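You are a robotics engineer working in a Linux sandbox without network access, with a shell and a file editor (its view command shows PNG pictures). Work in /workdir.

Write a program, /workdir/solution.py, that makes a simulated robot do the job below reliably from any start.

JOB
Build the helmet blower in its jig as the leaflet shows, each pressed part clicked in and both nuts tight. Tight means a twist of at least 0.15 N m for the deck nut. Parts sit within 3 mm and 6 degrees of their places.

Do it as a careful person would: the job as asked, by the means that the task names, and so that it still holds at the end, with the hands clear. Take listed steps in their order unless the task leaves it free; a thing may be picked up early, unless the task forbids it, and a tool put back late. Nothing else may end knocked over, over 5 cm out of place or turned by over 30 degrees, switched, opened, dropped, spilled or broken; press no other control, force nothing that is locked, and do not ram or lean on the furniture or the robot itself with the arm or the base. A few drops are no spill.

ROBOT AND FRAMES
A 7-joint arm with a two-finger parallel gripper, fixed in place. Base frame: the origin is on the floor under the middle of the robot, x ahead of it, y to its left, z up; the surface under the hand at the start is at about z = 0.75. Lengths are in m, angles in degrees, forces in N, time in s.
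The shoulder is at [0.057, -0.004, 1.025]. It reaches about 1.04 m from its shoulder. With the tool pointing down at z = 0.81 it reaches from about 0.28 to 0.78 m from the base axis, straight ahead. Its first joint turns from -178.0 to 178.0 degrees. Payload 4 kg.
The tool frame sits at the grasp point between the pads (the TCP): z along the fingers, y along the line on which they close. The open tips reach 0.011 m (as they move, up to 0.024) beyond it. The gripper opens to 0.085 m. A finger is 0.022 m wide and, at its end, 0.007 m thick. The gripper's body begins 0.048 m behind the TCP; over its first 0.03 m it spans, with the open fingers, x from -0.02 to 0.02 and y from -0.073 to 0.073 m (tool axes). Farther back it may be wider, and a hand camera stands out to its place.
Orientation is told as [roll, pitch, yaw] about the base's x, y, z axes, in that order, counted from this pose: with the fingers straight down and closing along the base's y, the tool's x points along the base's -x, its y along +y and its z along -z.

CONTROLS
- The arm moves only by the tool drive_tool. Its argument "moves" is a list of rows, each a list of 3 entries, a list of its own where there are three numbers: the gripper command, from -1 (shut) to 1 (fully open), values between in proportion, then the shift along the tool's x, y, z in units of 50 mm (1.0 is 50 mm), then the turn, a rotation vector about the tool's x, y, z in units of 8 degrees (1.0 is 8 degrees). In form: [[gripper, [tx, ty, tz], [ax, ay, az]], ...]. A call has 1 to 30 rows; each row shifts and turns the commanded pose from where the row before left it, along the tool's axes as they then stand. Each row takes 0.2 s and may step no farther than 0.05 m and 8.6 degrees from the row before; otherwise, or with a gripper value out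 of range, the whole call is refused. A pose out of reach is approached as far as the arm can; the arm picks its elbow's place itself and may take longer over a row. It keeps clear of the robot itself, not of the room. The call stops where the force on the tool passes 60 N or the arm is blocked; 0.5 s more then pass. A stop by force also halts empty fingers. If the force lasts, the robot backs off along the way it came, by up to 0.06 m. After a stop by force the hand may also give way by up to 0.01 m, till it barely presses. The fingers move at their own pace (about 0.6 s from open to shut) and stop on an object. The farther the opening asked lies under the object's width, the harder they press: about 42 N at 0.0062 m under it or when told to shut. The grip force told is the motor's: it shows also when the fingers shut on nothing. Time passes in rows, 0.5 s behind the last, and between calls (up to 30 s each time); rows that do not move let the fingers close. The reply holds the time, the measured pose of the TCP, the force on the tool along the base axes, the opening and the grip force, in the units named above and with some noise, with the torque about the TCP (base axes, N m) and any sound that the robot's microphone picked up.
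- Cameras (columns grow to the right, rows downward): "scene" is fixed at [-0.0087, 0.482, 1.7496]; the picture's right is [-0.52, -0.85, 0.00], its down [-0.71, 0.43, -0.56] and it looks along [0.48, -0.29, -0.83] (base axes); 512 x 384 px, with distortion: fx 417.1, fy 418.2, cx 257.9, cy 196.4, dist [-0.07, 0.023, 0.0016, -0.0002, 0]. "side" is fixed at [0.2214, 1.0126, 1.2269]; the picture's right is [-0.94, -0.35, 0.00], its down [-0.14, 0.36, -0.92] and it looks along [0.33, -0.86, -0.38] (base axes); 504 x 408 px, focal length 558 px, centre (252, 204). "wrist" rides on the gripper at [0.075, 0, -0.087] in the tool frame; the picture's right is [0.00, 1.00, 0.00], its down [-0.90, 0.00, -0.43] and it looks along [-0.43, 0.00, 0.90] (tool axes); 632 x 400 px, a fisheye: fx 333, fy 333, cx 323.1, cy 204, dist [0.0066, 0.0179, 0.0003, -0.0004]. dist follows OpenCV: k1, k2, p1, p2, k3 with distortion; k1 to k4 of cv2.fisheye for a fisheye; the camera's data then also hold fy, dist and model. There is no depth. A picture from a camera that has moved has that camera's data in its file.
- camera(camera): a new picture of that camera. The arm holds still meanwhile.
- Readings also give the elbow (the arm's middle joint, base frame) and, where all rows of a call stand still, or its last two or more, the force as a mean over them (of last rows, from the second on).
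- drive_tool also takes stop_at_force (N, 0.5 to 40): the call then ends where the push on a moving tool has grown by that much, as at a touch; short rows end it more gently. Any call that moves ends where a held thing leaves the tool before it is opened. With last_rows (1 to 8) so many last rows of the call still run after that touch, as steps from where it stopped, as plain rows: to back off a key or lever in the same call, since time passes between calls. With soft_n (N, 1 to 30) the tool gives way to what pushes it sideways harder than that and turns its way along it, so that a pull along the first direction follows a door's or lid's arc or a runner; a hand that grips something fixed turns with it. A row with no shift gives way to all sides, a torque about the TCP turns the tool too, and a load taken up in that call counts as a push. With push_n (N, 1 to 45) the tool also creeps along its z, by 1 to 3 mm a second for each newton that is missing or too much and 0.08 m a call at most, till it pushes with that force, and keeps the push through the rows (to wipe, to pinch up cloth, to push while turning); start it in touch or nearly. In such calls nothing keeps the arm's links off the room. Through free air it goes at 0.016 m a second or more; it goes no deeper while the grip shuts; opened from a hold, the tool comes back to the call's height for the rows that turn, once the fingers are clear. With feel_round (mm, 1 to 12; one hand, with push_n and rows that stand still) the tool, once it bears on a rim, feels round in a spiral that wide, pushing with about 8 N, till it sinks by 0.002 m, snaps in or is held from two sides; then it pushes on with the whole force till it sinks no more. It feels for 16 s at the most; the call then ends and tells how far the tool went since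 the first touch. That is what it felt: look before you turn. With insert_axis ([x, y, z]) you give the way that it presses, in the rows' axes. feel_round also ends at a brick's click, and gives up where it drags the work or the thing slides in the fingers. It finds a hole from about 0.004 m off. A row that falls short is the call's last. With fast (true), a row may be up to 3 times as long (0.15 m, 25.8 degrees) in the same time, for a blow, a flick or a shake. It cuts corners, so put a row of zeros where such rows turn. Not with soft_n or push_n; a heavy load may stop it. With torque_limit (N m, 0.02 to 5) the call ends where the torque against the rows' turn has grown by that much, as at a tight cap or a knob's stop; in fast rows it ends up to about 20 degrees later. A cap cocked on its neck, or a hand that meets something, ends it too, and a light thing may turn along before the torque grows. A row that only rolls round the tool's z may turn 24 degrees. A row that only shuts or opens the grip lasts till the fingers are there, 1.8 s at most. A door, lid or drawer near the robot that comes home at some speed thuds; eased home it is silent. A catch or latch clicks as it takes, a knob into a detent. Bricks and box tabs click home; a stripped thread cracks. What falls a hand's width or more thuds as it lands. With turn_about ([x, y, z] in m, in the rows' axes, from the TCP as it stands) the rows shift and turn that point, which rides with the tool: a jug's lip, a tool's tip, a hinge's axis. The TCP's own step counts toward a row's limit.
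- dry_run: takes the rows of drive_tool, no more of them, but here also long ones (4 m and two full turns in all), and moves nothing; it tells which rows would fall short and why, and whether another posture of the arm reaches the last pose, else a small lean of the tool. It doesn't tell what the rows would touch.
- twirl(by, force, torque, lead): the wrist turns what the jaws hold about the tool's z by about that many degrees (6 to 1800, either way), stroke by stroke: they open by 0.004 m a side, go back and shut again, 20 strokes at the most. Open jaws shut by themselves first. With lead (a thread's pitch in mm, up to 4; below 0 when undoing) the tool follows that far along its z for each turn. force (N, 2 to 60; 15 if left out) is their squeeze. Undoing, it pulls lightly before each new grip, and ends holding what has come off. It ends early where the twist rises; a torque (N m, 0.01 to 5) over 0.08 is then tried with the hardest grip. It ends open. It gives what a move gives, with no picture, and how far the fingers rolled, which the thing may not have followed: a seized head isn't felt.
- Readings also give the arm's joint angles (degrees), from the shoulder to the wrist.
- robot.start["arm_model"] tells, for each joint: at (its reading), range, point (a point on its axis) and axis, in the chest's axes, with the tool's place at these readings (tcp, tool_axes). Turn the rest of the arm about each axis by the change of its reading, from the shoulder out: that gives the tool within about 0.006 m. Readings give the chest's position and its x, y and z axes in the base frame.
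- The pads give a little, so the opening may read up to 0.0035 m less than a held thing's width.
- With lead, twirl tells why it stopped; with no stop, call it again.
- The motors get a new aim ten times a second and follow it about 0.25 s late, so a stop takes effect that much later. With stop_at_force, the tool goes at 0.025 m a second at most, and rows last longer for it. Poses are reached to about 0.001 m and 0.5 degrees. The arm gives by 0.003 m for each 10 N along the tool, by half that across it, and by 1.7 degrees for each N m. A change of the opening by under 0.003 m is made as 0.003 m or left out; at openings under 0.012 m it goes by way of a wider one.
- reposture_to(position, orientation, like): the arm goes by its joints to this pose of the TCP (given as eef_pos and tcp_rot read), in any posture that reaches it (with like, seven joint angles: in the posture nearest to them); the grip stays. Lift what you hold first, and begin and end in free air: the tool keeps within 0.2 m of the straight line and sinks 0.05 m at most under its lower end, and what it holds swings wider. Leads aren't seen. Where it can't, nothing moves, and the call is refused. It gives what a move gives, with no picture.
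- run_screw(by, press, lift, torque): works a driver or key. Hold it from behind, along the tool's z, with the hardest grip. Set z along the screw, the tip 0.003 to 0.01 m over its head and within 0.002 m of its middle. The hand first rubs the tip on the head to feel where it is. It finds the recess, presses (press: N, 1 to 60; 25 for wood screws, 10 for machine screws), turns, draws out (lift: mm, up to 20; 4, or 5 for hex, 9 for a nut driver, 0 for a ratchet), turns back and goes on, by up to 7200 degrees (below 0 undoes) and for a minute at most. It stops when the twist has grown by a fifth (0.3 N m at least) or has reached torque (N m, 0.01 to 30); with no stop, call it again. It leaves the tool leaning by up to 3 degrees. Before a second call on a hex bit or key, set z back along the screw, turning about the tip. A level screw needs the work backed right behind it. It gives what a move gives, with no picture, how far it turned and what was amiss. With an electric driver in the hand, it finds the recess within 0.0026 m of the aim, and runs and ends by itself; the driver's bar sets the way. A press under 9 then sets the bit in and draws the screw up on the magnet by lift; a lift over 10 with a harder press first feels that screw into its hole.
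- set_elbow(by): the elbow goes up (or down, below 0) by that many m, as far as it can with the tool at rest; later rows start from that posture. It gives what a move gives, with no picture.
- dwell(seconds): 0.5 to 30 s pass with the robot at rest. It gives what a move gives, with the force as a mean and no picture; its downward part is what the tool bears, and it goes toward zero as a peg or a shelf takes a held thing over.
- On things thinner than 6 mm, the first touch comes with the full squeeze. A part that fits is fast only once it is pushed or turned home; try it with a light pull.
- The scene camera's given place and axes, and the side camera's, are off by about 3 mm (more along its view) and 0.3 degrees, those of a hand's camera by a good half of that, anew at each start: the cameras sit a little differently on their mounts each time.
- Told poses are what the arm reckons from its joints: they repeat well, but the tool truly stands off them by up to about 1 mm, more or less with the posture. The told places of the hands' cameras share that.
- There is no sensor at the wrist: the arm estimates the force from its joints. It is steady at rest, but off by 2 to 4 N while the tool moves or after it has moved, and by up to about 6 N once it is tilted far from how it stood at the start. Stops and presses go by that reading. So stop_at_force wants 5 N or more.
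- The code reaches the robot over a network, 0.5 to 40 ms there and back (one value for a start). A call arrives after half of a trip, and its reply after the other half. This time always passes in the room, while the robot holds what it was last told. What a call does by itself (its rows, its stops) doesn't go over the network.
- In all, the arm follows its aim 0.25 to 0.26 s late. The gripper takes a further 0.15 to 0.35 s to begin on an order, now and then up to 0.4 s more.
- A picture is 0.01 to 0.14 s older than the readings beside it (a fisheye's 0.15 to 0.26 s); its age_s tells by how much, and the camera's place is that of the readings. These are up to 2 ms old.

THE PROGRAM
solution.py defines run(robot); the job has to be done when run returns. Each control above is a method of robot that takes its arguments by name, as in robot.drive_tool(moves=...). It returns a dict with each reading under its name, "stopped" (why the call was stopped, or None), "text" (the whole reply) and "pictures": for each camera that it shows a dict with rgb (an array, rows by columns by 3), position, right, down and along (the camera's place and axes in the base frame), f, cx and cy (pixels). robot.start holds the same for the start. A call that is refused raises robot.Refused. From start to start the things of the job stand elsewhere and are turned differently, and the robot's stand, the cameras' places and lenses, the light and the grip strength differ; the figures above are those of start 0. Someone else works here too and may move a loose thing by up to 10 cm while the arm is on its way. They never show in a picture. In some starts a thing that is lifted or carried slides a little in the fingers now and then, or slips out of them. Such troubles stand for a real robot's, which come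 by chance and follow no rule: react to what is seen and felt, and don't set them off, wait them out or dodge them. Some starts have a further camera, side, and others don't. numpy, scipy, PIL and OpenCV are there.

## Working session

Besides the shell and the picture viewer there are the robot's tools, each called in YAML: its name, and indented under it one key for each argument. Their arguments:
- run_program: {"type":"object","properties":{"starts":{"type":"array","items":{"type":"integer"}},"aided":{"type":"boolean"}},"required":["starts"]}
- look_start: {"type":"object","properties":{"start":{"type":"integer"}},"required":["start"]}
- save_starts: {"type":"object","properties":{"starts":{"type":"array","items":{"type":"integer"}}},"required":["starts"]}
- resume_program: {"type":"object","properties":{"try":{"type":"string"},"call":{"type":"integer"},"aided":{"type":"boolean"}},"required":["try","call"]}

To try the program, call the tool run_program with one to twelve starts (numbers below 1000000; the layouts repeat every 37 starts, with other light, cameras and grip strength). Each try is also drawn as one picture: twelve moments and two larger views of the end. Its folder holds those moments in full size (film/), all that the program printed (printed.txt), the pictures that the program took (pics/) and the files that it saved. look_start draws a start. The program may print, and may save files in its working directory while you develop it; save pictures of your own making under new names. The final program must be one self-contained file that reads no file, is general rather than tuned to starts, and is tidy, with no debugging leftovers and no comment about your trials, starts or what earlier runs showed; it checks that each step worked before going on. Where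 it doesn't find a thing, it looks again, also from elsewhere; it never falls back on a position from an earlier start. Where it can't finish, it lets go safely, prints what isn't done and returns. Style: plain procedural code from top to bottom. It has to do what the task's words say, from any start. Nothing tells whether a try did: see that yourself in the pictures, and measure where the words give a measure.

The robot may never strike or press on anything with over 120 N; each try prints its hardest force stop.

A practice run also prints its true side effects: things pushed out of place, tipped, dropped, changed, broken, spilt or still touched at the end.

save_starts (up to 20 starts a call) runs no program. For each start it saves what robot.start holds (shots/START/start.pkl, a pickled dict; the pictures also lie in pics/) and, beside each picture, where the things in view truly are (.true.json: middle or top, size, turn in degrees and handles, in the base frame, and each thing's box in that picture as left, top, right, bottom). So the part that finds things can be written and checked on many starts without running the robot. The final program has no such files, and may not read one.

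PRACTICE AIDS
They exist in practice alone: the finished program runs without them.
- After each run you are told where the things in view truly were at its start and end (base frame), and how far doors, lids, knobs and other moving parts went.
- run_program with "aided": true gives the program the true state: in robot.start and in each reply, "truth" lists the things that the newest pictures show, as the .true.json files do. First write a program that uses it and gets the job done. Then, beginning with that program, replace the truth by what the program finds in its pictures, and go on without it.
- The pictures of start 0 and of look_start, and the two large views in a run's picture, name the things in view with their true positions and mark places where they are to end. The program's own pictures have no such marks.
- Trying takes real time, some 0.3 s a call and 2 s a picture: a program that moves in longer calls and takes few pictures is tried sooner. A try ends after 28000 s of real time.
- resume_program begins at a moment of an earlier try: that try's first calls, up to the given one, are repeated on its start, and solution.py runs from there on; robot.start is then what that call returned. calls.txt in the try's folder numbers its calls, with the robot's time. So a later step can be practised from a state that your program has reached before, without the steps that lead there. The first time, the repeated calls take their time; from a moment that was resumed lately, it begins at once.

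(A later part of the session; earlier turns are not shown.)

```bash
cd /workdir; cat src/70_handle.py src/75_fit.py
```

```text
# ---------------------------------------------------------------- looking closely

def close_views(target, reach, skip, number=2):
    """Pictures of a spot from near by, from sides as different as the arm allows."""
    outward = np.cross(-UP, np.r_[unit(target[:2] - S.shoulder[:2]), 0])
    bodies, blockers = surroundings(), blockers_near(target, skip)
    around = target + reach * np.array([(0.7, 0, 0), (-0.7, 0, 0), (0, 0.7, 0), (0, -0.7, 0), (0, 0, 0)])
    points, options = hand_points(round(S.opening / MM))[::2], []
    for wrist, lean in itertools.product(range(-120, 121, 30), (0, 14, 28, 42)):
        for far in max(0.16, 0.12 + 0.9 * reach) + np.arange(0, 0.17, 0.02):
            goal = camera_pose(target, far, tool_at(target, wrist, np.radians(lean) * outward))
            if np.isfinite(strain(goal)) and gap(apply(goal, points), bodies, 0.018) >= 0.018:
                eye, hid = apply(goal, CAMERA_AT), np.zeros(len(around), bool)
                for T, prisms in blockers:
                    hid |= hidden(prisms, apply(inv(T), around), apply(inv(T), eye))
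                options.append((strain(goal) + 10 * far + 3 * hid.mean() + lean / 100, goal, unit(eye - target)))
                break
    views, taken = [], []
    while options and len(views) < number:
        costs = [cost + 0.2 * abs(lean_and_wrist(goal)[1] - lean_and_wrist(S.aim)[1]) / 90
                 + sum(max(0, 48 - angle_between(way, other)) for other in taken) / 12 for cost, goal, way in options]
        _, goal, way = options.pop(int(np.argmin(costs)))
        travel(goal)
        views.append(look())
        taken.append(way)
    return views


def shaft_hole_contrast(T, views):
    """How much darker than its surroundings the timer shaft's hole would be, if the deck stood at T."""
    ring = np.array([(np.cos(a), np.sin(a), 0) for a in np.arange(8) * np.pi / 4])
    points = apply(T, (np.r_[TIMER_AT, 44] + np.vstack([1.2 * ring, 6 * ring])) * MM)
    total = 0.0
    for view in views:
        if in_sight(view, points, [(T, SHAPES["deck"]["solids"])]).all():
            grey = sample(view["image"], project(view, apply(inv(view["T"]), points))[None])[0].mean(1)
            total += grey[8:].mean() - grey[:8].mean()
    return total


def measure(kind, guess, views, blockers):
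    """Fits a part near a guessed pose, resting on what is under it unless it clearly does not: (share, pose)."""
    model = SHAPES[kind]
    free, free_share = fit(model, guess, views, leeway(3, 5), blockers)
    skin, flat = apply(inv(S.jig) @ free, model["skin"]), level(kind, free)
    options = [(0.8 * free_share, raised(free, max(0.0, ground(skin).min() - skin[:, 2].min())))]
    for rest in ways_to_rest(model, flat):
        tipped = angle_between(rest[2, :3], flat[2, :3]) > 1
        prior = leeway((2, 2, 0.5), (2, 2, 3)) if tipped else leeway((2, 2, 0.01), (0.01, 0.01, 3))
        rest, share = fit(model, rest, views, prior, blockers, (3, 2, 1.5, 1.5))
        if abs(rest[2, 3] - free[2, 3]) < 3.5 * MM and angle_between(rest[2, :3], free[2, :3]) < 5:
            share = max(share, 0.8 * free_share + 0.15 * share)
        options.append((0.95 * share if tipped else share, rest))
    log("measure", *[f"{s:.2f}" + brief(T) for s, T in options])  #D
    return max(options, key=lambda item: item[0])


def check_neighbours(view, part):
    """Notes the other loose parts that the view should show and does not."""
    eye = view["T"][:3, 3]
    for other in loose_parts():
        model = SHAPES[other.kind]
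        middle = apply(other.T, model["middle"])
        if other is not part and not other.faint and norm(middle - eye) < 0.33:
            blockers = blockers_near(middle, [other.name])
            if share_in_sight(model, other.T, view, blockers) > 0.85:
                score = slide(model, other.T, [view], grid(2 * MM, 1 * MM), blockers).max()
                other.missed = other.missed or score < 0.38
                if score < 0.38: log("MISSED", other.name, round(score, 2), brief(other.T), against_truth(other, other.T))  #D


def second_opinion(part, views):
    """The pose, if any, that close views suggest for a fallen part when all attitudes are tried again."""
    known, part.T = part.T, None
    for view in views:
        view["new"] = new_edges(view)
    _, T = match_any_attitude(part.kind, apply(known, SHAPES[part.kind]["middle"]), views)
    part.T = known
    return [] if T is None else [T]


def inspect(part):
    """Measures where a loose part rests, and forgets its place if it is not there."""
    model = SHAPES[part.kind]
    middle = apply(part.T, model["middle"])
    set_opening(0.06)
    views = close_views(middle, model["reach"], [part.name], 4 if part.askew else 2)
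    blockers = blockers_near(middle, [part.name])
    guesses = look_alikes(part.kind, best_match(model, [part.T], views, grid(8 * MM, 0.75 * MM), blockers)[0][1])
    if part.askew:
        guesses += second_opinion(part, views)
    found = [measure(part.kind, T, views, blockers) for T in guesses]
    share, T = max(found, key=lambda item: shaft_hole_contrast(item[1], views) if part.kind == "deck" else item[0])
    log("inspect", part.name, round(share, 2), brief(T), "moved", small(inv(part.T) @ T), against_truth(part, T))  #D
    if share > 0.28 and colour_share(part.kind, T, views, blockers) > 0.3:
        part.faint = part.faint or (part.missed and norm(apply(T, model["middle"]) - middle) < 2 * MM)
        part.T, part.missed = T, False
        for view in views:
            check_neighbours(view, part)
    else:
        lose(part, middle)


def lose(part, spot):
    part.T, part.last_seen = None, spot
    part.parked = part.way_known = part.missed = part.askew = False


def locate(part):
    """Makes sure of a loose part's place, searching for it where need be."""
    for _ in range(4):
        searched = part.T is None
        if searched:
            search_for(part)
        inspect(part)
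        if part.T is not None:
            return
        if searched:
            S.mistaken.append((part.kind, part.last_seen))
    raise Stuck("the " + part.name + " can not be found")


def loose_parts():
    return [part for part in S.parts if not part.fixed and part.T is not None]


def missed_parts():
    return [part for part in loose_parts() if part.missed]


# ---------------------------------------------------------------- taking and putting down

def height_to_clear(part, tool):
    """How far the open hand has to rise from that pose for its tips to be over the part."""
    tips = apply(tool, hand_points(round(S.opening / MM)))[:, 2].min()
    return max(apply(part.T, SHAPES[part.kind]["skin"])[:, 2].max() - tips, 0.005) + 0.01


def way_out():
    """Waypoints that lift the held part, with a step aside if something is in the way of going straight up."""
    points, bodies = apply(S.aim, carried_points()), things([S.held.host])
    way = np.array([(0.5, 0.5, 0.004), (1, 1, 0.008), (1, 1, 0.016), (1, 1, 0.024), (1, 1, 0.032), (1, 1, 0.04)])

    def tightness(aside):
        return sum(1 * MM - gap(points + step, bodies, 1 * MM) for step in way * np.r_[aside, 1]) + 0.1 * norm(aside)

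    if tightness(np.zeros(2)) < 1 * MM:
        return [within_reach(raised(S.aim, 0.02))]
    aside = min(grid(0.012, 0.003)[:, :2], key=tightness)
    log("way out", aside / MM, tightness(aside) / MM, tightness(np.zeros(2)) / MM)  #D
    return [within_reach(shift(*aside, rise) @ S.aim) for rise in (0.008, 0.04)]


def last_look(part):
    """Checks from right over a part that it and its neighbours are still there, and refines its place."""
    model, view, blockers = SHAPES[part.kind], look(), blockers_near(part.T[:3, 3], [part.name])
    if share_in_sight(model, part.T, view, blockers) > 0.2:
        T, share = fit(model, part.T, [view], leeway((2, 2, 0.05), (0.01, 0.01, 2)), blockers)
        moved = apply(T, model["middle"]) - apply(part.T, model["middle"])
        log("hover", round(share, 2), small(inv(part.T) @ T), against_truth(part, T))  #D
        if share < 0.22 or norm(moved) > 3 * MM:
            raise Trouble("the " + part.name + " is no longer where it was")
        part.T = shift(*moved) @ part.T if is_round(part.kind) else T
    check_neighbours(view, part)
    if missed_parts():
        S.grasps_tried.pop()
        raise Trouble("the " + missed_parts()[0].name + " is not seen where it was")


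def work_loose(part):
    """Rocks a gripped part that has clicked in till its catch lets go, with a light push that keeps the blower down."""
    foot, gripped = shift(*seat_of(part)[:3, 3]), S.aim
    push_down(8)
    pushed, S.clicks = S.aim, 0
    for degrees, way in itertools.product((1.5, 2.5, 3.5, 4.5), (S.jig[:3, 1], -S.jig[:3, 1], S.jig[:3, 0], -S.jig[:3, 0])):
        if S.clicks >= 0:
            drive([foot @ twist(np.r_[0, 0, 0, np.radians(degrees) * way]) @ inv(foot) @ pushed] * 3)
            log("rock", degrees, small(inv(gripped) @ S.tool), S.reply["ft_force"], S.reply["wrist_torque"], heard(), against_truth(part, part.T), against_truth(named("deck"), named("deck").T))  #D
            drive([pushed])
    drive([gripped] * 2)
    part.caught, S.clicks = S.clicks >= 0, 0


def pick_up(part, plan):
    part.T = plan.T
    S.opening = min(plan.width + 2 * plan.margin, WIDEST)
    hover = height_to_clear(part, part.T @ plan.G)
    travel(within_reach(raised(part.T @ plan.G, hover)), settle=3)
    S.grasps_tried.append(part.T @ plan.G)
    last_look(part)
    grasp = part.T @ plan.G
    if not move(raised(grasp, hover - 0.005)) or feel_toward(grasp, 8, 0.005):
        raise Trouble("the fingers met something on the way down to the " + part.name)
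    set_opening(plan.width - 0.009)
    log("grip", round(S.width / MM, 2), "of", plan.width / MM, S.reply["grip_force"], small(inv(grasp) @ S.tool))  #D
    gripped = -0.0045 < S.width - plan.width < 0.0015
    if gripped and part.caught:
        work_loose(part)
    if not gripped or part.caught:
        set_opening(plan.width + 2 * plan.margin)
        raise Trouble("the " + part.name + (" does not come loose" if gripped else " is not gripped as it should be"))
    along_pads = untwist(inv(S.tool) @ grasp) * [1, 0, 1, 0, 1, 0]
    S.held, S.hold, S.plan, S.grip_width = part, twist(along_pads) @ inv(plan.G), plan, S.width
    if not move(*way_out(), step=0.008):
        raise Trouble("the " + part.name + " did not come up")
    S.grasps_tried.clear()


def still_held():
    return S.width > S.grip_width - 0.004


def check_hold():
    if not still_held():
        raise Trouble("the " + S.held.name + " slipped out of the fingers")


def tool_for(target):
    return target @ inv(S.hold)


def rise_over(part):
    move(within_reach(raised(S.aim, height_to_clear(part, S.tool) + 0.015)), step=0.012)


def let_go():
    part = S.held
    part.T, part.askew, S.held = S.tool @ S.hold, False, None
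    set_opening(S.plan.width + 2 * S.plan.end_margin)
    rise_over(part)


def put_down():
    part, goal = S.held, tool_for(S.plan.P)
    travel(raised(goal, 0.012))
    check_hold()
    feel_toward(raised(goal, -0.003), 6, 0.002)
    log("put", round(over(goal) / MM, 1), S.reply["ft_force"], bool(S.reply["stopped"]), against_truth(part, S.plan.P))  #D
    let_go()
    part.T, part.parked = S.plan.P, True
    part.spots.append(apply(part.T, SHAPES[part.kind]["middle"]))
    if S.plan.leads_to == "topple":
        lose(part, S.plan.P[:3, 3])


def free_the_hand():
    """After a trouble: notes what the hand has lost, rises, and sets down what it still holds."""
    drive([S.aim] * 3)
    part = S.held
    if part is not None and not still_held():
        lose(part, S.tool[:3, 3])
        S.held = None
    move(within_reach(raised(S.aim, 0.03 if S.held else 0.06)), step=0.012)
    if S.held is not None:
        plan, bodies = S.plan, surroundings()
        places = [(cost + tool_cost(P @ plan.G), P) for cost, P in parking_places(part, plan.P)]
        roomy = (P for cost, P in sorted(places, key=lambda item: item[0]) if np.isfinite(cost)
                 and np.isfinite(room_for_hand(P @ plan.G, plan.width, bodies, (P, SHAPES[part.kind]))[0]))
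        plan.P = next(roomy, plan.T)
        put_down()


# ---------------------------------------------------------------- fitting parts

CLICKS_IN = ("motor", "fan", "timer", "cutout", "wheel", "duct", "guard", "prop")
# The cutout and the duct look the same both ways up. These kinds click only if that part stands the right way.
NEEDS_UPRIGHT = {"cutout": "cutout", "guard": "duct"}
# The opening with which the fingertips bear on each kind's top, and that top's height (mm).
TOPS = {"motor": (12, 28), "fan": (0, 21.5), "filter": (0, 47.7), "timer": (13, 39.8), "cutout": (0, 27.7), "deck": (43, 59),
        "nut": (0, 12), "wheel": (0, 13.7), "heater": (29, 30), "duct": (47, 90), "guard": (0, 34.5), "prop": (0, 85.2)}
NUT = 0.022


def line_up(part):
    """Brings the held part just over its seat, by a close look at what takes it. Returns the seated tool pose."""
    host, P = named(part.host), S.plan.P
    if feel_toward(raised(tool_for(P), part.depth + 0.006), 8, 0.005):
        move(raised(S.aim, 0.004))
    drive([S.aim] * 2)
    check_hold()
    blockers = blockers_near(P[:3, 3], [host.name]) + [(S.tool @ S.hold, SHAPES[part.kind]["solids"])]
    model, view = SHAPES[host.kind], look()
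    T, share = fit(model, host.T, [view], leeway((1, 1, 0.1), (0.01, 0.01, 0.2)), blockers, (3, 2, 1.5, 1.5))
    log("host", round(share, 2), small(inv(host.T) @ T), round(share_in_sight(model, host.T, view, blockers), 2))  #D
    if share < 0.15 and share_in_sight(model, host.T, view, blockers) > 0.25:
        raise Trouble("the " + host.name + " is not seen where it was")
    goal = tool_for(T @ inv(host.T) @ P if share > 0.25 else P)
    move(raised(goal, over(goal)), settle=1)
    return goal


def enter(part, attempt):
    """Lowers the held part into its seat and pushes it in as hard as the grip safely bears.
    Returns how far over the seat it then is."""
    goal = line_up(part)
    log("lined", small(inv(raised(goal, over(goal))) @ S.tool), against_truth(part, S.tool @ S.hold))  #D
    feel_toward(raised(goal, 0.002 if part.kind == "nut" else -0.002), 6)
    log("entered", round(over(goal) / MM, 1), "of", part.depth / MM, small(inv(goal) @ S.tool), S.reply["ft_force"], S.clicks, against_truth(part, S.tool @ S.hold))  #D
    if over(goal) > part.depth - 0.0015:
        push_down(8)
        push_down(0)
        log("leaned", round(over(goal) / MM, 1), S.reply["ft_force"], S.clicks)  #D
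    if over(goal) > part.depth - 0.0015:
        drive([S.aim] * 2, push_n=8, feel_round=2.5 + attempt, insert_axis=(-S.tool[2, :3]).tolist())
        log("felt", round(over(goal) / MM, 1), small(inv(goal) @ S.tool), S.reply["text"].split("\n")[-2:], S.clicks, against_truth(part, S.tool @ S.hold))  #D
    before = np.inf
    while part.kind != "nut" and S.clicks < 1 and -0.002 < over(goal) < before - 0.001:
        before = over(goal)
        push_down(17 if part.kind in CLICKS_IN else 8)
        log("pressed", 0, round(over(goal) / MM, 1), small(inv(goal) @ S.tool), S.reply["ft_force"], S.clicks, against_truth(part, S.tool @ S.hold))  #D
    push_down(0)
    check_hold()
    return over(goal)


def insert(part):
    """Puts the held part into its seat and lets go of it there. Returns how far over the seat it is."""
    travel(raised(tool_for(S.plan.P), part.approach))
    S.clicks = min(S.clicks, 0)
    for attempt in range(3):
        height = enter(part, attempt)
        if S.clicks > 0 or height < part.depth - 0.0017:
            part.seated = True
            let_go()
            part.T = raised(part.T, S.plan.P[2, 3] - part.T[2, 3])
            return height
        move(raised(S.aim, 0.008), step=0.004)
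    raise Trouble("the " + part.name + " does not go in")


def poke(part, force):
    """Presses on a seated part's top with the fingertips. Returns how far the part then stands over its seat."""
    opening, top = np.array(TOPS[part.kind]) * MM
    set_opening(opening)
    spot, bodies = part.T[:3, 3] + (top + fingertip(opening)) * UP, surroundings([part.name])
    points, now = hand_points(round(opening / MM)), lean_and_wrist(S.aim)[1]
    tools = [tool_at(spot, wrist) for wrist in sorted(range(-130, 131, 10), key=lambda wrist: abs(wrist - now))]
    goal = max(tools, key=lambda T: gap(apply(T, points), bodies, 0.006))
    travel(raised(goal, SHAPES[part.kind]["skin"][:, 2].max() - top + part.depth + 0.004))
    feel_toward(raised(goal, -GIVE * force - 0.008), force, 0.002)
    height = over(goal)
    log("poked", force, round(height / MM, 1), small(inv(goal) @ S.tool), S.reply["ft_force"], bool(S.reply["stopped"]), S.clicks, heard(), against_truth(part, part.T))  #D
    rise_over(part)
    return height


def press_home(part):
    """Presses a seated part till it clicks, if it is of that kind, and feels whether it sits as low as it should."""
    for force in (28, 40) if part.kind in CLICKS_IN else (10,):
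        height = poke(part, force)
        if S.clicks > 0:
            return
    if abs(height) > 0.003:
        part.seated, part.askew = False, True
        raise Trouble("the " + part.name + " does not sit right")
    if part.kind in NEEDS_UPRIGHT and part.turnovers < 2:
        other, part.turnovers = named(NEEDS_UPRIGHT[part.kind]), part.turnovers + 1
        other.T, other.way_known, other.caught = turned_over(other.kind, other.T), True, other.fixed
        for each in (part, other):
            each.fixed = each.seated = each.parked = False
        raise Trouble("the " + other.name + " is taken to be upside down, as there was no click")
    part.silent = part.kind in CLICKS_IN


def grip_nut(part, wrist, squeeze):
    """Takes a new grip on a nut on its stud, from that turn of the wrist."""
    set_opening(NUT + 0.006)
    roll(lean_and_wrist(S.aim)[1] - wrist)
    tips = max(0.0055, 0.009 - 0.0006 * part.strokes)
    if not move(tool_at(part.T[:3, 3] + (tips + fingertip(NUT)) * UP, wrist), step=0.008, settle=1):
        raise Trouble("the hand can not get round the " + part.name)
    set_opening(NUT - squeeze)
    log("shut", part.strokes, round(S.width / MM, 1), S.reply["grip_force"], S.reply["ft_force"], against_truth(part, part.T))  #D
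    gone, in_the_way = S.width < NUT - 0.003, S.width > NUT + 0.003
    if gone or in_the_way:
        set_opening(NUT + 0.006)
        if gone or part.strokes == 0:
            part.seated, part.askew, part.strokes = False, True, 0
        raise Trouble("the " + part.name + " is not between the fingers as it should be")


def withstands_twist():
    """Turns the gripped nut on a little. It is tight if its corners force the fingers apart instead of following them."""
    narrowest = S.width
    for _ in range(6):
        roll(12)
        narrowest = min(narrowest, S.width)
        log("twist", round(S.width / MM, 2), S.reply["grip_force"], S.reply["wrist_torque"][2], heard())  #D
        if S.width > narrowest + 0.0008:
            return True
    return False


def screw_down(part):
    """Runs a nut that rests on its stud down, stroke by stroke, till it is tight and lies on the deck."""
    set_opening(NUT + 0.006)
    travel(tool_at(part.T[:3, 3] + (0.03 + fingertip(NUT)) * UP, 119))
    tight = False
    while not tight and part.strokes < 18:
        grip_nut(part, 119, 0.0035)
        drive([raised(S.aim, -0.001)])
        roll(238)
        part.strokes += 1
        if part.strokes >= 10:
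            grip_nut(part, -40, 0.0055)
            tight = withstands_twist()
    set_opening(NUT + 0.006)
    rise_over(part)
    if not tight or abs(poke(part, 10)) > 0.003:
        raise Stuck("the " + part.name + " does not come tight on the deck")
```

```bash
cd /workdir; cat src/90_job.py; cat dev/w_flip.py dev/w_log.py dev/w_fmt.py dev/w_goon.py dev/build.py dev/lr.sh dev/lg.sh
```

```text
# ---------------------------------------------------------------- the job

def list_parts():
    """The leaflet's steps: each part, the part that takes it, its seat there and how deep it goes in (mm)."""
    steps = [("motor", "motor", "base", (0, 0, FLOOR), 8), ("fan", "fan", "base", (0, 0, 35), 11)]
    steps += [(side + " filter", "filter", "base", (*at, FLOOR), 12) for side, at in zip(("right", "left"), SLOTS)]
    steps += [("timer", "timer", "base", (*TIMER_AT, FLOOR), 8), ("cutout", "cutout", "base", (*CUTOUT_AT, FLOOR), 8),
              ("deck", "deck", "base", (0, 0, RIM), 14)]
    steps += [(side + " nut", "nut", "deck", (*at, 44), 8.3) for side, at in zip(("right", "left"), STUDS)]
    steps += [("timer wheel", "wheel", "deck", (*TIMER_AT, 45), 10), ("heater ring", "heater", "deck", (0, 0, 44), 15),
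              ("duct", "duct", "deck", (0, 0, 44), 15), ("guard", "guard", "duct", (0, 0, 82.3), 7.7)]
    steps += [("prop " + str(k + 1), "prop", "deck", (*at, 44), 9) for k, at in enumerate(CORNERS)]
    for name, kind, host, seat, depth in steps:
        part = new_part(name, kind)
        part.host, part.seat, part.depth = host, shift(*np.array(seat) * MM), depth * MM
        part.approach = {"deck": 65, "duct": 42}.get(kind, depth + 15) * MM


def find_jig():
    """Finds the jig roughly from the fixed camera and then with the wrist camera. Returns the views of the bench."""
    picture = S.robot.start["pictures"]["scene"]
    for aside in (0.4, -0.5, 0.0):
        _, S.jig = guess_jig(make_view(picture))
        unwind(apply(S.jig, (-0.25, 0, 0)))
        views = survey(WHOLE_BENCH)
        jig = find_base(views)
        if jig is not None:
            S.jig = jig
            return views
        unwind(np.array([0.1, aside, 0.0]))
        picture = S.robot.camera(camera="scene")["pictures"]["scene"]
    raise Stuck("the jig can not be found")


def look_round():
    """Finds the jig and the parts."""
    views = find_jig()
    base = new_part("base", "base", S.jig, fixed=True)
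    close = circle_round(0.012, 0.225)
    base.T = S.jig = calibrate_camera(close, S.jig)
    for view in views:
        view["T"] = view["told"] @ S.mount
    S.earlier = [bare(view) for view in views + close]
    del close
    find_parts(views)
    if any(part.T is None for part in S.parts):
        find_parts(views + survey(WHOLE_BENCH_AGAIN, (-60, -120, -90)))
    log("not found", [p.name for p in S.parts if p.T is None])  #D


def take_nearest(part):
    """Of the loose parts of one kind, lets the one nearest to the robot stand for this step."""
    alike = [other for other in loose_parts() if other.kind == part.kind]
    if alike:
        other = min(alike, key=lambda item: norm(item.T[:2, 3] - S.shoulder[:2]))
        for key in ("T", "parked", "last_seen", "missed", "faint", "askew"):
            vars(part)[key], vars(other)[key] = vars(other)[key], vars(part)[key]


def clear_a_neighbour(part):
    """Moves away one of the loose parts that stand nearest to this one."""
    skin = apply(part.T, SHAPES[part.kind]["skin"])
    near = [(gap(skin, [(other.T, SHAPES[other.kind])], 0.08), other) for other in loose_parts() if other is not part]
    for far, other in sorted(near, key=lambda item: item[0]):
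        if far < 0.08 and not other.parked:
            locate(other)
            plan = next_move(other, to_seat=False)
            log("plan neighbour", other.name, describe(plan))  #D
            if plan:
                pick_up(other, plan)
                put_down()
                return
    raise Stuck("the " + part.name + " can not be gripped where it is")


def transfer(part):
    """Takes a loose part to its seat, or a step toward that. Returns whether it is known to be home."""
    locate(part)
    for other in missed_parts():
        locate(other)
    plan = next_move(part, to_seat=named(part.host).fixed)
    log("plan", part.name, describe(plan))  #D
    if plan is None:
        clear_a_neighbour(part)
        return False
    pick_up(part, plan)
    if plan.leads_to != "seat":
        put_down()
        return False
    height = insert(part)
    return S.clicks > 0 if part.kind in CLICKS_IN else part.kind != "nut" and abs(height) < 0.0015


def fit_part(part):
    """Brings a part home, or puts it aside if the part that takes it turns out to need fitting again."""
    take_nearest(part)
    hand_is_free = True
    for _ in range(20):
        try:
            if not hand_is_free:
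                free_the_hand()
                hand_is_free = True
            if not part.seated:
                part.fixed = transfer(part)
            if part.seated and not part.fixed:
                (screw_down if part.kind == "nut" else press_home)(part)
                part.fixed = True
        except Trouble as trouble:
            print("Trying again:", trouble)
            log("TROUBLE", trouble, S.reply["stopped"])  #D
            hand_is_free = False
        if part.fixed:
            part.T, S.clicks = S.plan.P, 0
        if part.fixed or part.parked and not named(part.host).fixed:
            return
    raise Stuck("the " + part.name + " could not be fitted")


def parts_to_fit():
    return [part for part in S.parts if not part.fixed]


def build():
    while parts_to_fit():
        part = parts_to_fit()[0]
        checkpoint(part)  #D
        fit_part(part)
        if part.kind == "deck":
            remember_the_deck()


def leave():
    """Sets down what the hand may still hold and takes it clear."""
    for _ in range(3):
        try:
            free_the_hand()
            break
        except Trouble as trouble:
            print("Trying again:", trouble)
    move(within_reach(raised(S.aim, 0.05)))


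def run(robot):
    begin(robot)
    list_parts()
    try:
        look_round()
        build()
    except (Stuck, Trouble) as reason:
        print("Stopped:", reason)
        log("STUCK", reason)  #D
    leave()
    not_done = [part.name + " (seated, but no click heard)" * part.silent for part in S.parts if part.silent or not part.fixed]
    print("Not done: " + ", ".join(not_done) if not_done else "The blower is built.")
    log("FINISHED", [p.name for p in S.parts if not p.fixed])  #D
# dev: short build with the duct put in upside down on purpose
_next_move,_build=next_move,build
def next_move(part,to_seat=True):
    if part.kind=='duct' and not hasattr(part,'forced') and tilt_of(part)<4:
        part.forced=True; t=[x for x in S.robot.truth if x['name']=='air duct']
        if t and t[0]['tilt']<90:
            part.T=turned_over('duct',part.T if part.T[2,2]>0 else turned_over('duct',part.T)); part.way_known=True; part.parked=False; log('FORCED flip')
    return _next_move(part,to_seat)
def parts_to_fit(): return [p for p in S.parts if not p.fixed and p.kind in ('deck','nut','heater','duct','guard')]
# dev wrapper: logs calls and prints to log.txt, keeps the pose and opening of each look
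import sys, time, pickle, traceback, builtins
np.set_printoptions(precision=2, suppress=True, linewidth=200)
_run=run
class Spy:
    def __init__(s,r): s.r=r; s.start=r.start; s.Refused=r.Refused; s.n=0; s.looks=[]; s.f=open('calls_full.txt','w'); s.truth=r.start.get('truth')
    def __getattr__(s,name):
        def call(**kw):
            r=getattr(s.r,name)(**kw); s.n+=1
            if 'truth' in r: s.truth=r['truth']
            k={a:(b if a!='moves' else len(b)) for a,b in kw.items()}
            known=('t','eef_pos','tcp_rot','ft_force','wrist_torque','gripper_width','grip_force','joint angles')
            extra=[l for l in r.get('text','').split('\n') if l.split(':')[0] not in known+('elbow','chest position','chest axes',"joints allow a turn about the tool's z of")]
            s.f.write(f"{s.n} {name} {k} "+' '.join(str(r[a]) for a in known if a in r)+' | '+' ; '.join(extra)[:500]+'\n'); s.f.flush()
            if name=='camera' and kw['camera']=='wrist':
                s.looks.append(dict(call=s.n,time=S.reply['t'],tool=S.tool,width=S.width,mount=S.mount,jig=S.jig,hold=S.hold,held=S.held and S.held.name,parts=[dict(vars(p)) for p in S.parts],truth=s.truth)); pickle.dump(s.looks,open('looks.pkl','wb'))
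            return r
        return call
def log(*a): builtins.print(f"[{S.robot.n} {S.reply['t']:.0f}s {time.time()-T0:.0f}r]",*a,file=LOG,flush=True)
def run(robot):
    global LOG,T0
    T0=time.time(); LOG=open('log.txt','w')
    try: _run(Spy(robot))
    except BaseException: traceback.print_exc(file=LOG); LOG.flush(); builtins.print(traceback.format_exc()[-400:])
# dev formatting helpers
def brief(T):
    J=inv(S.jig)@T; return f"({J[0,3]*1e3:.1f},{J[1,3]*1e3:.1f},{J[2,3]*1e3:.1f} yaw{heading(J[:2,0] if abs(J[2,2])>.7 else J[:2,2]):.1f} tilt{angle_between(J[:3,2],UP):.1f})"
def small(T):
    v=untwist(T)*np.r_[[1e3]*3,[57.3]*3]; return '['+' '.join(f'{a:.1f}' for a in v)+']'
def describe(p):
    if p is None: return None
    a,b=lean_and_wrist(p.T@p.G),lean_and_wrist(p.P@p.G); tip=apply(p.G,(0,0,fingertip(p.width)))
    return f"{getattr(p,'leads_to','')} c{p.cost:.1f} w{p.width*1e3:.0f} tipz{tip[2]*1e3:.1f} m{p.margin*1e3:.0f}/{p.end_margin*1e3:.0f} lean{norm(a[0])*57.3:.0f}/{norm(b[0])*57.3:.0f} wrist{a[1]:.0f}/{b[1]:.0f}"+('' if getattr(p,'leads_to','')=='seat' else ' to'+brief(p.P))
TRUE_NAMES={'deck':'blower deck','duct':'air duct','prop':'liner prop','filter':'air filter','heater':'heater ring','guard':'nozzle guard','fan':'fan','timer':'timer','cutout':'thermal cutout','wheel':'timer wheel','motor':'fan motor','nut':'deck nut'}
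def against_truth(part,T):
    tr=getattr(S.robot,'truth',None)
    if not tr: return ''
    c=apply(T,SHAPES[part.kind]['middle']); l=[t for t in (tr['things'] if isinstance(tr,dict) else tr) if t['name']==TRUE_NAMES[part.kind]]
    if not l: return 'T?'
    t=min(l,key=lambda t:norm(c-t['centre'])); e=(c-t['centre'])*1e3
    return f"T({e[0]:.1f},{e[1]:.1f},{e[2]:.1f} z{t.get('foot_top_z')} tilt{t.get('tilt')} yaw{t.get('yaw')})"
def debug(kind,g,f): log('find',kind,*[f"{a:.2f}/{b:.2f}"+(brief(T) if b>0.33 else '') for (a,_),(b,T) in zip(g,f)])
def heard(): return [l for l in S.reply['text'].split('\n') if l.startswith('heard')]
def checkpoint(part):
    pickle.dump({k:v for k,v in vars(S).items() if k not in('robot','reply','earlier')},open(f'state{S.robot.n}.pkl','wb')); log('CHECKPOINT',part.name,'peakMB',__import__('resource').getrusage(0).ru_maxrss//1024)
def trace(*a): pass
builtins_print=print
def print(*a): log('PRINT',*a)
import glob,sys
s=''.join(open(f).read() for f in sorted(glob.glob('/workdir/src/*.py')))
if sys.argv[1:]==['final']: s=''.join(l for l in s.splitlines(True) if not l.rstrip().endswith('#D'))
else:
    for f in sys.argv[1:]: s+='\n\n'+open('/workdir/dev/'+f).read()
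open('/workdir/solution.py','w').write(s); compile(s,'solution.py','exec'); print(s.count('\n'),'lines')
#!/bin/bash
# lr.sh run c0 c1 [width] : log lines between two calls, compact
awk -v a=$2 -v b=$3 '{n=substr($1,2)+0} n>=a && n<=b' /workdir/runs/$1/log.txt | egrep -v " miss | measure | revisit | PRINT | find " | sed -E 's/ [0-9]+s [0-9]+r\]/]/; s/np.float64//g' | cut -c1-${4:-170}
#!/bin/bash
# lg.sh run pattern
egrep "$2" /workdir/runs/$1/log.txt | sed "s/'chest position[^']*',\? \?//; s/'chest axes[^']*',\? \?//; s/np.float64//g; s/; the commanded pose is now the measured one//; s/it sank and bears again, or is held from two sides/SANK/; s/the tool went since the first touch/went/" | cut -c1-${3:-260}
```

```bash
cd /workdir; dev/lr.sh 018_start152 280 330; sed -n 305,325p runs/018_start152/calls_full.txt | cut -c1-400
```

```text
[281] grip 40.0 of 41.5 21.1 [-0.1 -0.3 0.1 0.1 -0.2 0.2]
[286] host 0.66 [0.2 -0.8 -0.0 -0.0 -0.0 -0.6] 0.63
[287] lined [0.2 0.7 -0.0 -0.1 0.1 -0.1] T(1.6,-0.7,0.1 z[0.839, 0.869] tilt0 yaw-61.0)
[288] entered 15.4 of 15.0 [-0.3 0.5 -15.4 -0.1 0.1 -0.1] [0.0, -0.4, 0.4] 0 T(1.2,-0.3,0.4 z[0.833, 0.863] tilt0 yaw-61.0)
[290] leaned 15.2 [-0.2, -0.5, 0.2] 0
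[291] felt 0.1 [-0.6 -1.0 -0.1 0.0 0.4 -0.1] ['chest axes: [[1.0, 0.0, 0.0], [0.0, 1.0, 0.0], [0.0, 0.0, 1.0]]', 'stopped in row 2: it sank and bears again, or is held fr
[292] pressed 0 0.1 [-0.5 -0.9 -0.1 0.0 0.4 -0.1] [-0.6, 0.1, 6.7] 0 T(1.5,-0.9,0.1 z[0.818, 0.848] tilt0 yaw-61.0)
[295] CHECKPOINT duct peakMB 244
[300] inspect duct 0.62 (320.2,40.2,0.0 yaw0.0 tilt0.0) moved [0.1 0.4 -0.0 0.2 0.0 0.0] T(0.1,-2.0,0.2 z[0.756, 0.846] tilt0 yaw-90.0)
[300] FORCED flip
[300] plan duct bench c2.5 w57 tipz36.9 m5/5 lean55/35 wrist-6/2 to(399.0,-207.4,22.4 yaw-149.9 tilt90.0)
[302] hover 0.8 [0.4 0.5 0.0 0.0 0.0 -0.0] T(0.5,-1.6,0.2 z[0.756, 0.846] tilt0 yaw-90.0)
[305] grip 55.2 of 57.0 17.9 [-0.1 -0.1 -0.4 0.0 0.1 0.1]
[308] TROUBLE the arm did not get where it was sent None
[312] TROUBLE the arm did not get where it was sent None
[316] TROUBLE the arm did not get where it was sent None
[320] TROUBLE the arm did not get where it was sent None
[324] TROUBLE the arm did not get where it was sent None
[328] TROUBLE the arm did not get where it was sent None
305 drive_tool {'moves': 3} 549.0 [0.5578, -0.3968, 0.8208] [-0.1, 55.1, 134.8] [1.8, -3.0, 1.1] [0.36, -0.09, 0.14] 0.0552 17.9 [-38.1, 48.7, -5.1, 118.4, -15.5, -43.2, 8.6] | mean force: [1.72, -2.96, 1.28]
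306 drive_tool {'moves': 3} 550.2 [0.5579, -0.3966, 0.8411] [-0.1, 55.1, 134.8] [3.2, -3.8, 0.8] [0.39, 0.1, 0.03] 0.0552 18.0 [-37.8, 45.6, -4.6, 118.6, -16.3, -40.4, 9.2] | 
307 drive_tool {'moves': 21} 555.1 [0.3018, -0.4577, 0.8081] [0.1, -35.0, 119.6] [-2.9, 4.6, 15.6] [0.47, 0.37, -0.02] 0.0524 18.4 [-58.5, 71.0, 11.7, 38.0, -8.1, 106.7, 5.7] | mean force: [-2.68, 4.66, 14.82]
308 drive_tool {'moves': 2} 556.0 [0.3019, -0.4579, 0.8081] [0.1, -35.0, 119.6] [-2.7, 4.2, 15.3] [0.47, 0.37, -0.02] 0.0524 18.6 [-58.5, 71.0, 11.7, 38.0, -8.1, 106.6, 5.7] | mean force: [-2.73, 4.38, 15.51]
309 drive_tool {'moves': 3} 557.2 [0.302, -0.4582, 0.8081] [0.1, -34.9, 119.6] [-2.5, 3.8, 15.3] [0.43, 0.35, -0.02] 0.0524 17.8 [-58.5, 71.0, 11.7, 38.0, -8.1, 106.6, 5.7] | mean force: [-2.58, 3.98, 15.37]
310 drive_tool {'moves': 3} 558.1 [0.302, -0.4581, 0.8268] [-0.1, -34.8, 119.8] [-0.4, 1.6, -3.6] [0.19, 0.18, 0.24] 0.0451 0.1 [-58.6, 69.4, 11.7, 37.8, -8.0, 108.2, 5.8] | stopped in row 3: the held thing left the tool; the commanded pose is now the measured one
311 drive_tool {'moves': 11} 561.5 [0.2882, -0.463, 0.8095] [-0.4, -35.0, 80.2] [-1.7, 1.3, 19.6] [0.29, 0.02, 0.15] 0.0537 17.3 [-68.5, 65.8, 12.6, 50.1, -24.8, 98.1, -18.9] | mean force: [-1.75, 1.6, 19.99]
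312 drive_tool {'moves': 2} 562.4 [0.2883, -0.463, 0.8095] [-0.4, -35.0, 80.2] [-1.5, 1.2, 19.6] [0.28, 0.01, 0.13] 0.0537 17.5 [-68.5, 65.8, 12.6, 50.1, -24.9, 98.1, -18.9] | mean force: [-1.6, 1.22, 19.62]
313 drive_tool {'moves': 3} 563.6 [0.2884, -0.4631, 0.8095] [-0.5, -35.0, 80.2] [-1.3, 1.0, 19.6] [0.28, 0.0, 0.11] 0.0537 17.8 [-68.5, 65.8, 12.6, 50.1, -24.9, 98.1, -18.9] | mean force: [-1.42, 1.06, 19.54]
314 drive_tool {'moves': 3} 564.5 [0.2889, -0.4607, 0.8271] [0.0, -35.0, 79.8] [-0.1, -0.4, -4.1] [0.56, -0.11, 0.09] 0.0469 0.1 [-68.3, 64.2, 12.7, 50.4, -24.7, 99.5, -19.7] | stopped in row 3: the held thing left the tool; the commanded pose is now the measured one
315 drive_tool {'moves': 3} 566.3 [0.2896, -0.4625, 0.8086] [-0.6, -34.9, 80.5] [-0.7, 0.3, 17.2] [0.33, 0.01, 0.24] 0.0528 17.7 [-68.4, 65.8, 12.5, 50.3, -24.8, 97.9, -18.8] | mean force: [-0.6, 1.09, 17.95]
316 drive_tool {'moves': 2} 567.2 [0.2897, -0.4625, 0.8086] [-0.6, -35.0, 80.5] [-0.5, 0.2, 17.2] [0.34, 0.01, 0.25] 0.0528 16.6 [-68.4, 65.8, 12.5, 50.2, -24.8, 97.9, -18.8] | mean force: [-0.63, 0.2, 17.23]
317 drive_tool {'moves': 3} 568.3 [0.2897, -0.4625, 0.8086] [-0.6, -35.0, 80.5] [-0.5, 0.1, 17.2] [0.35, 0.0, 0.25] 0.0528 16.8 [-68.4, 65.8, 12.5, 50.2, -24.8, 97.9, -18.8] | mean force: [-0.56, 0.09, 17.23]
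318 drive_tool {'moves': 3} 569.5 [0.289, -0.4603, 0.8272] [-0.2, -35.0, 80.3] [0.2, -0.2, -2.2] [0.32, -0.11, -0.05] 0.0431 0.1 [-68.2, 64.1, 12.6, 50.5, -24.5, 99.4, -19.4] | stopped in row 3: the held thing left the tool; the commanded pose is now the measured one
319 drive_tool {'moves': 3} 571.2 [0.2893, -0.461, 0.8086] [-0.6, -34.9, 80.6] [-3.1, 1.8, 16.6] [0.73, -0.3, -0.01] 0.0519 19.1 [-68.3, 65.5, 12.4, 50.8, -24.7, 97.5, -18.7] | mean force: [-2.65, 2.11, 16.09]
320 drive_tool {'moves': 2} 572.2 [0.2893, -0.4611, 0.8086] [-0.6, -34.9, 80.6] [-3.0, 1.7, 16.5] [0.71, -0.3, -0.01] 0.0519 19.1 [-68.3, 65.5, 12.4, 50.8, -24.7, 97.5, -18.6] | mean force: [-3.1, 1.67, 16.59]
321 drive_tool {'moves': 3} 573.3 [0.2894, -0.4612, 0.8086] [-0.6, -34.9, 80.6] [-3.0, 1.4, 16.5] [0.72, -0.31, 0.0] 0.0519 19.3 [-68.3, 65.5, 12.4, 50.8, -24.7, 97.5, -18.6] | mean force: [-3.05, 1.51, 16.56]
322 drive_tool {'moves': 3} 574.3 [0.289, -0.461, 0.8275] [-0.3, -34.8, 80.4] [-0.4, 0.5, -2.9] [0.38, -0.05, 0.16] 0.0449 0.1 [-68.2, 64.0, 12.6, 50.5, -24.4, 99.2, -19.4] | stopped in row 3: the held thing left the tool; the commanded pose is now the measured one
323 drive_tool {'moves': 3} 576.0 [0.2889, -0.4605, 0.8078] [-0.2, -34.8, 80.0] [-0.7, 1.0, 15.2] [0.56, 0.17, 0.29] 0.0528 18.3 [-68.2, 65.4, 12.5, 51.2, -24.7, 97.2, -19.0] | mean force: [-0.83, 1.79, 15.27]
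324 drive_tool {'moves': 2} 576.9 [0.2889, -0.4606, 0.8078] [-0.2, -34.8, 80.0] [-0.7, 0.7, 15.1] [0.57, 0.16, 0.29] 0.0528 18.3 [-68.2, 65.4, 12.5, 51.2, -24.7, 97.2, -19.0] | mean force: [-0.69, 0.87, 15.23]
325 drive_tool {'moves': 3} 578.0 [0.2889, -0.4607, 0.8078] [-0.2, -34.8, 80.1] [-0.6, 1.1, 15.2] [0.55, 0.16, 0.3] 0.0528 18.1 [-68.2, 65.5, 12.5, 51.1, -24.7, 97.3, -19.0] | mean force: [-0.65, 0.95, 15.21]
```

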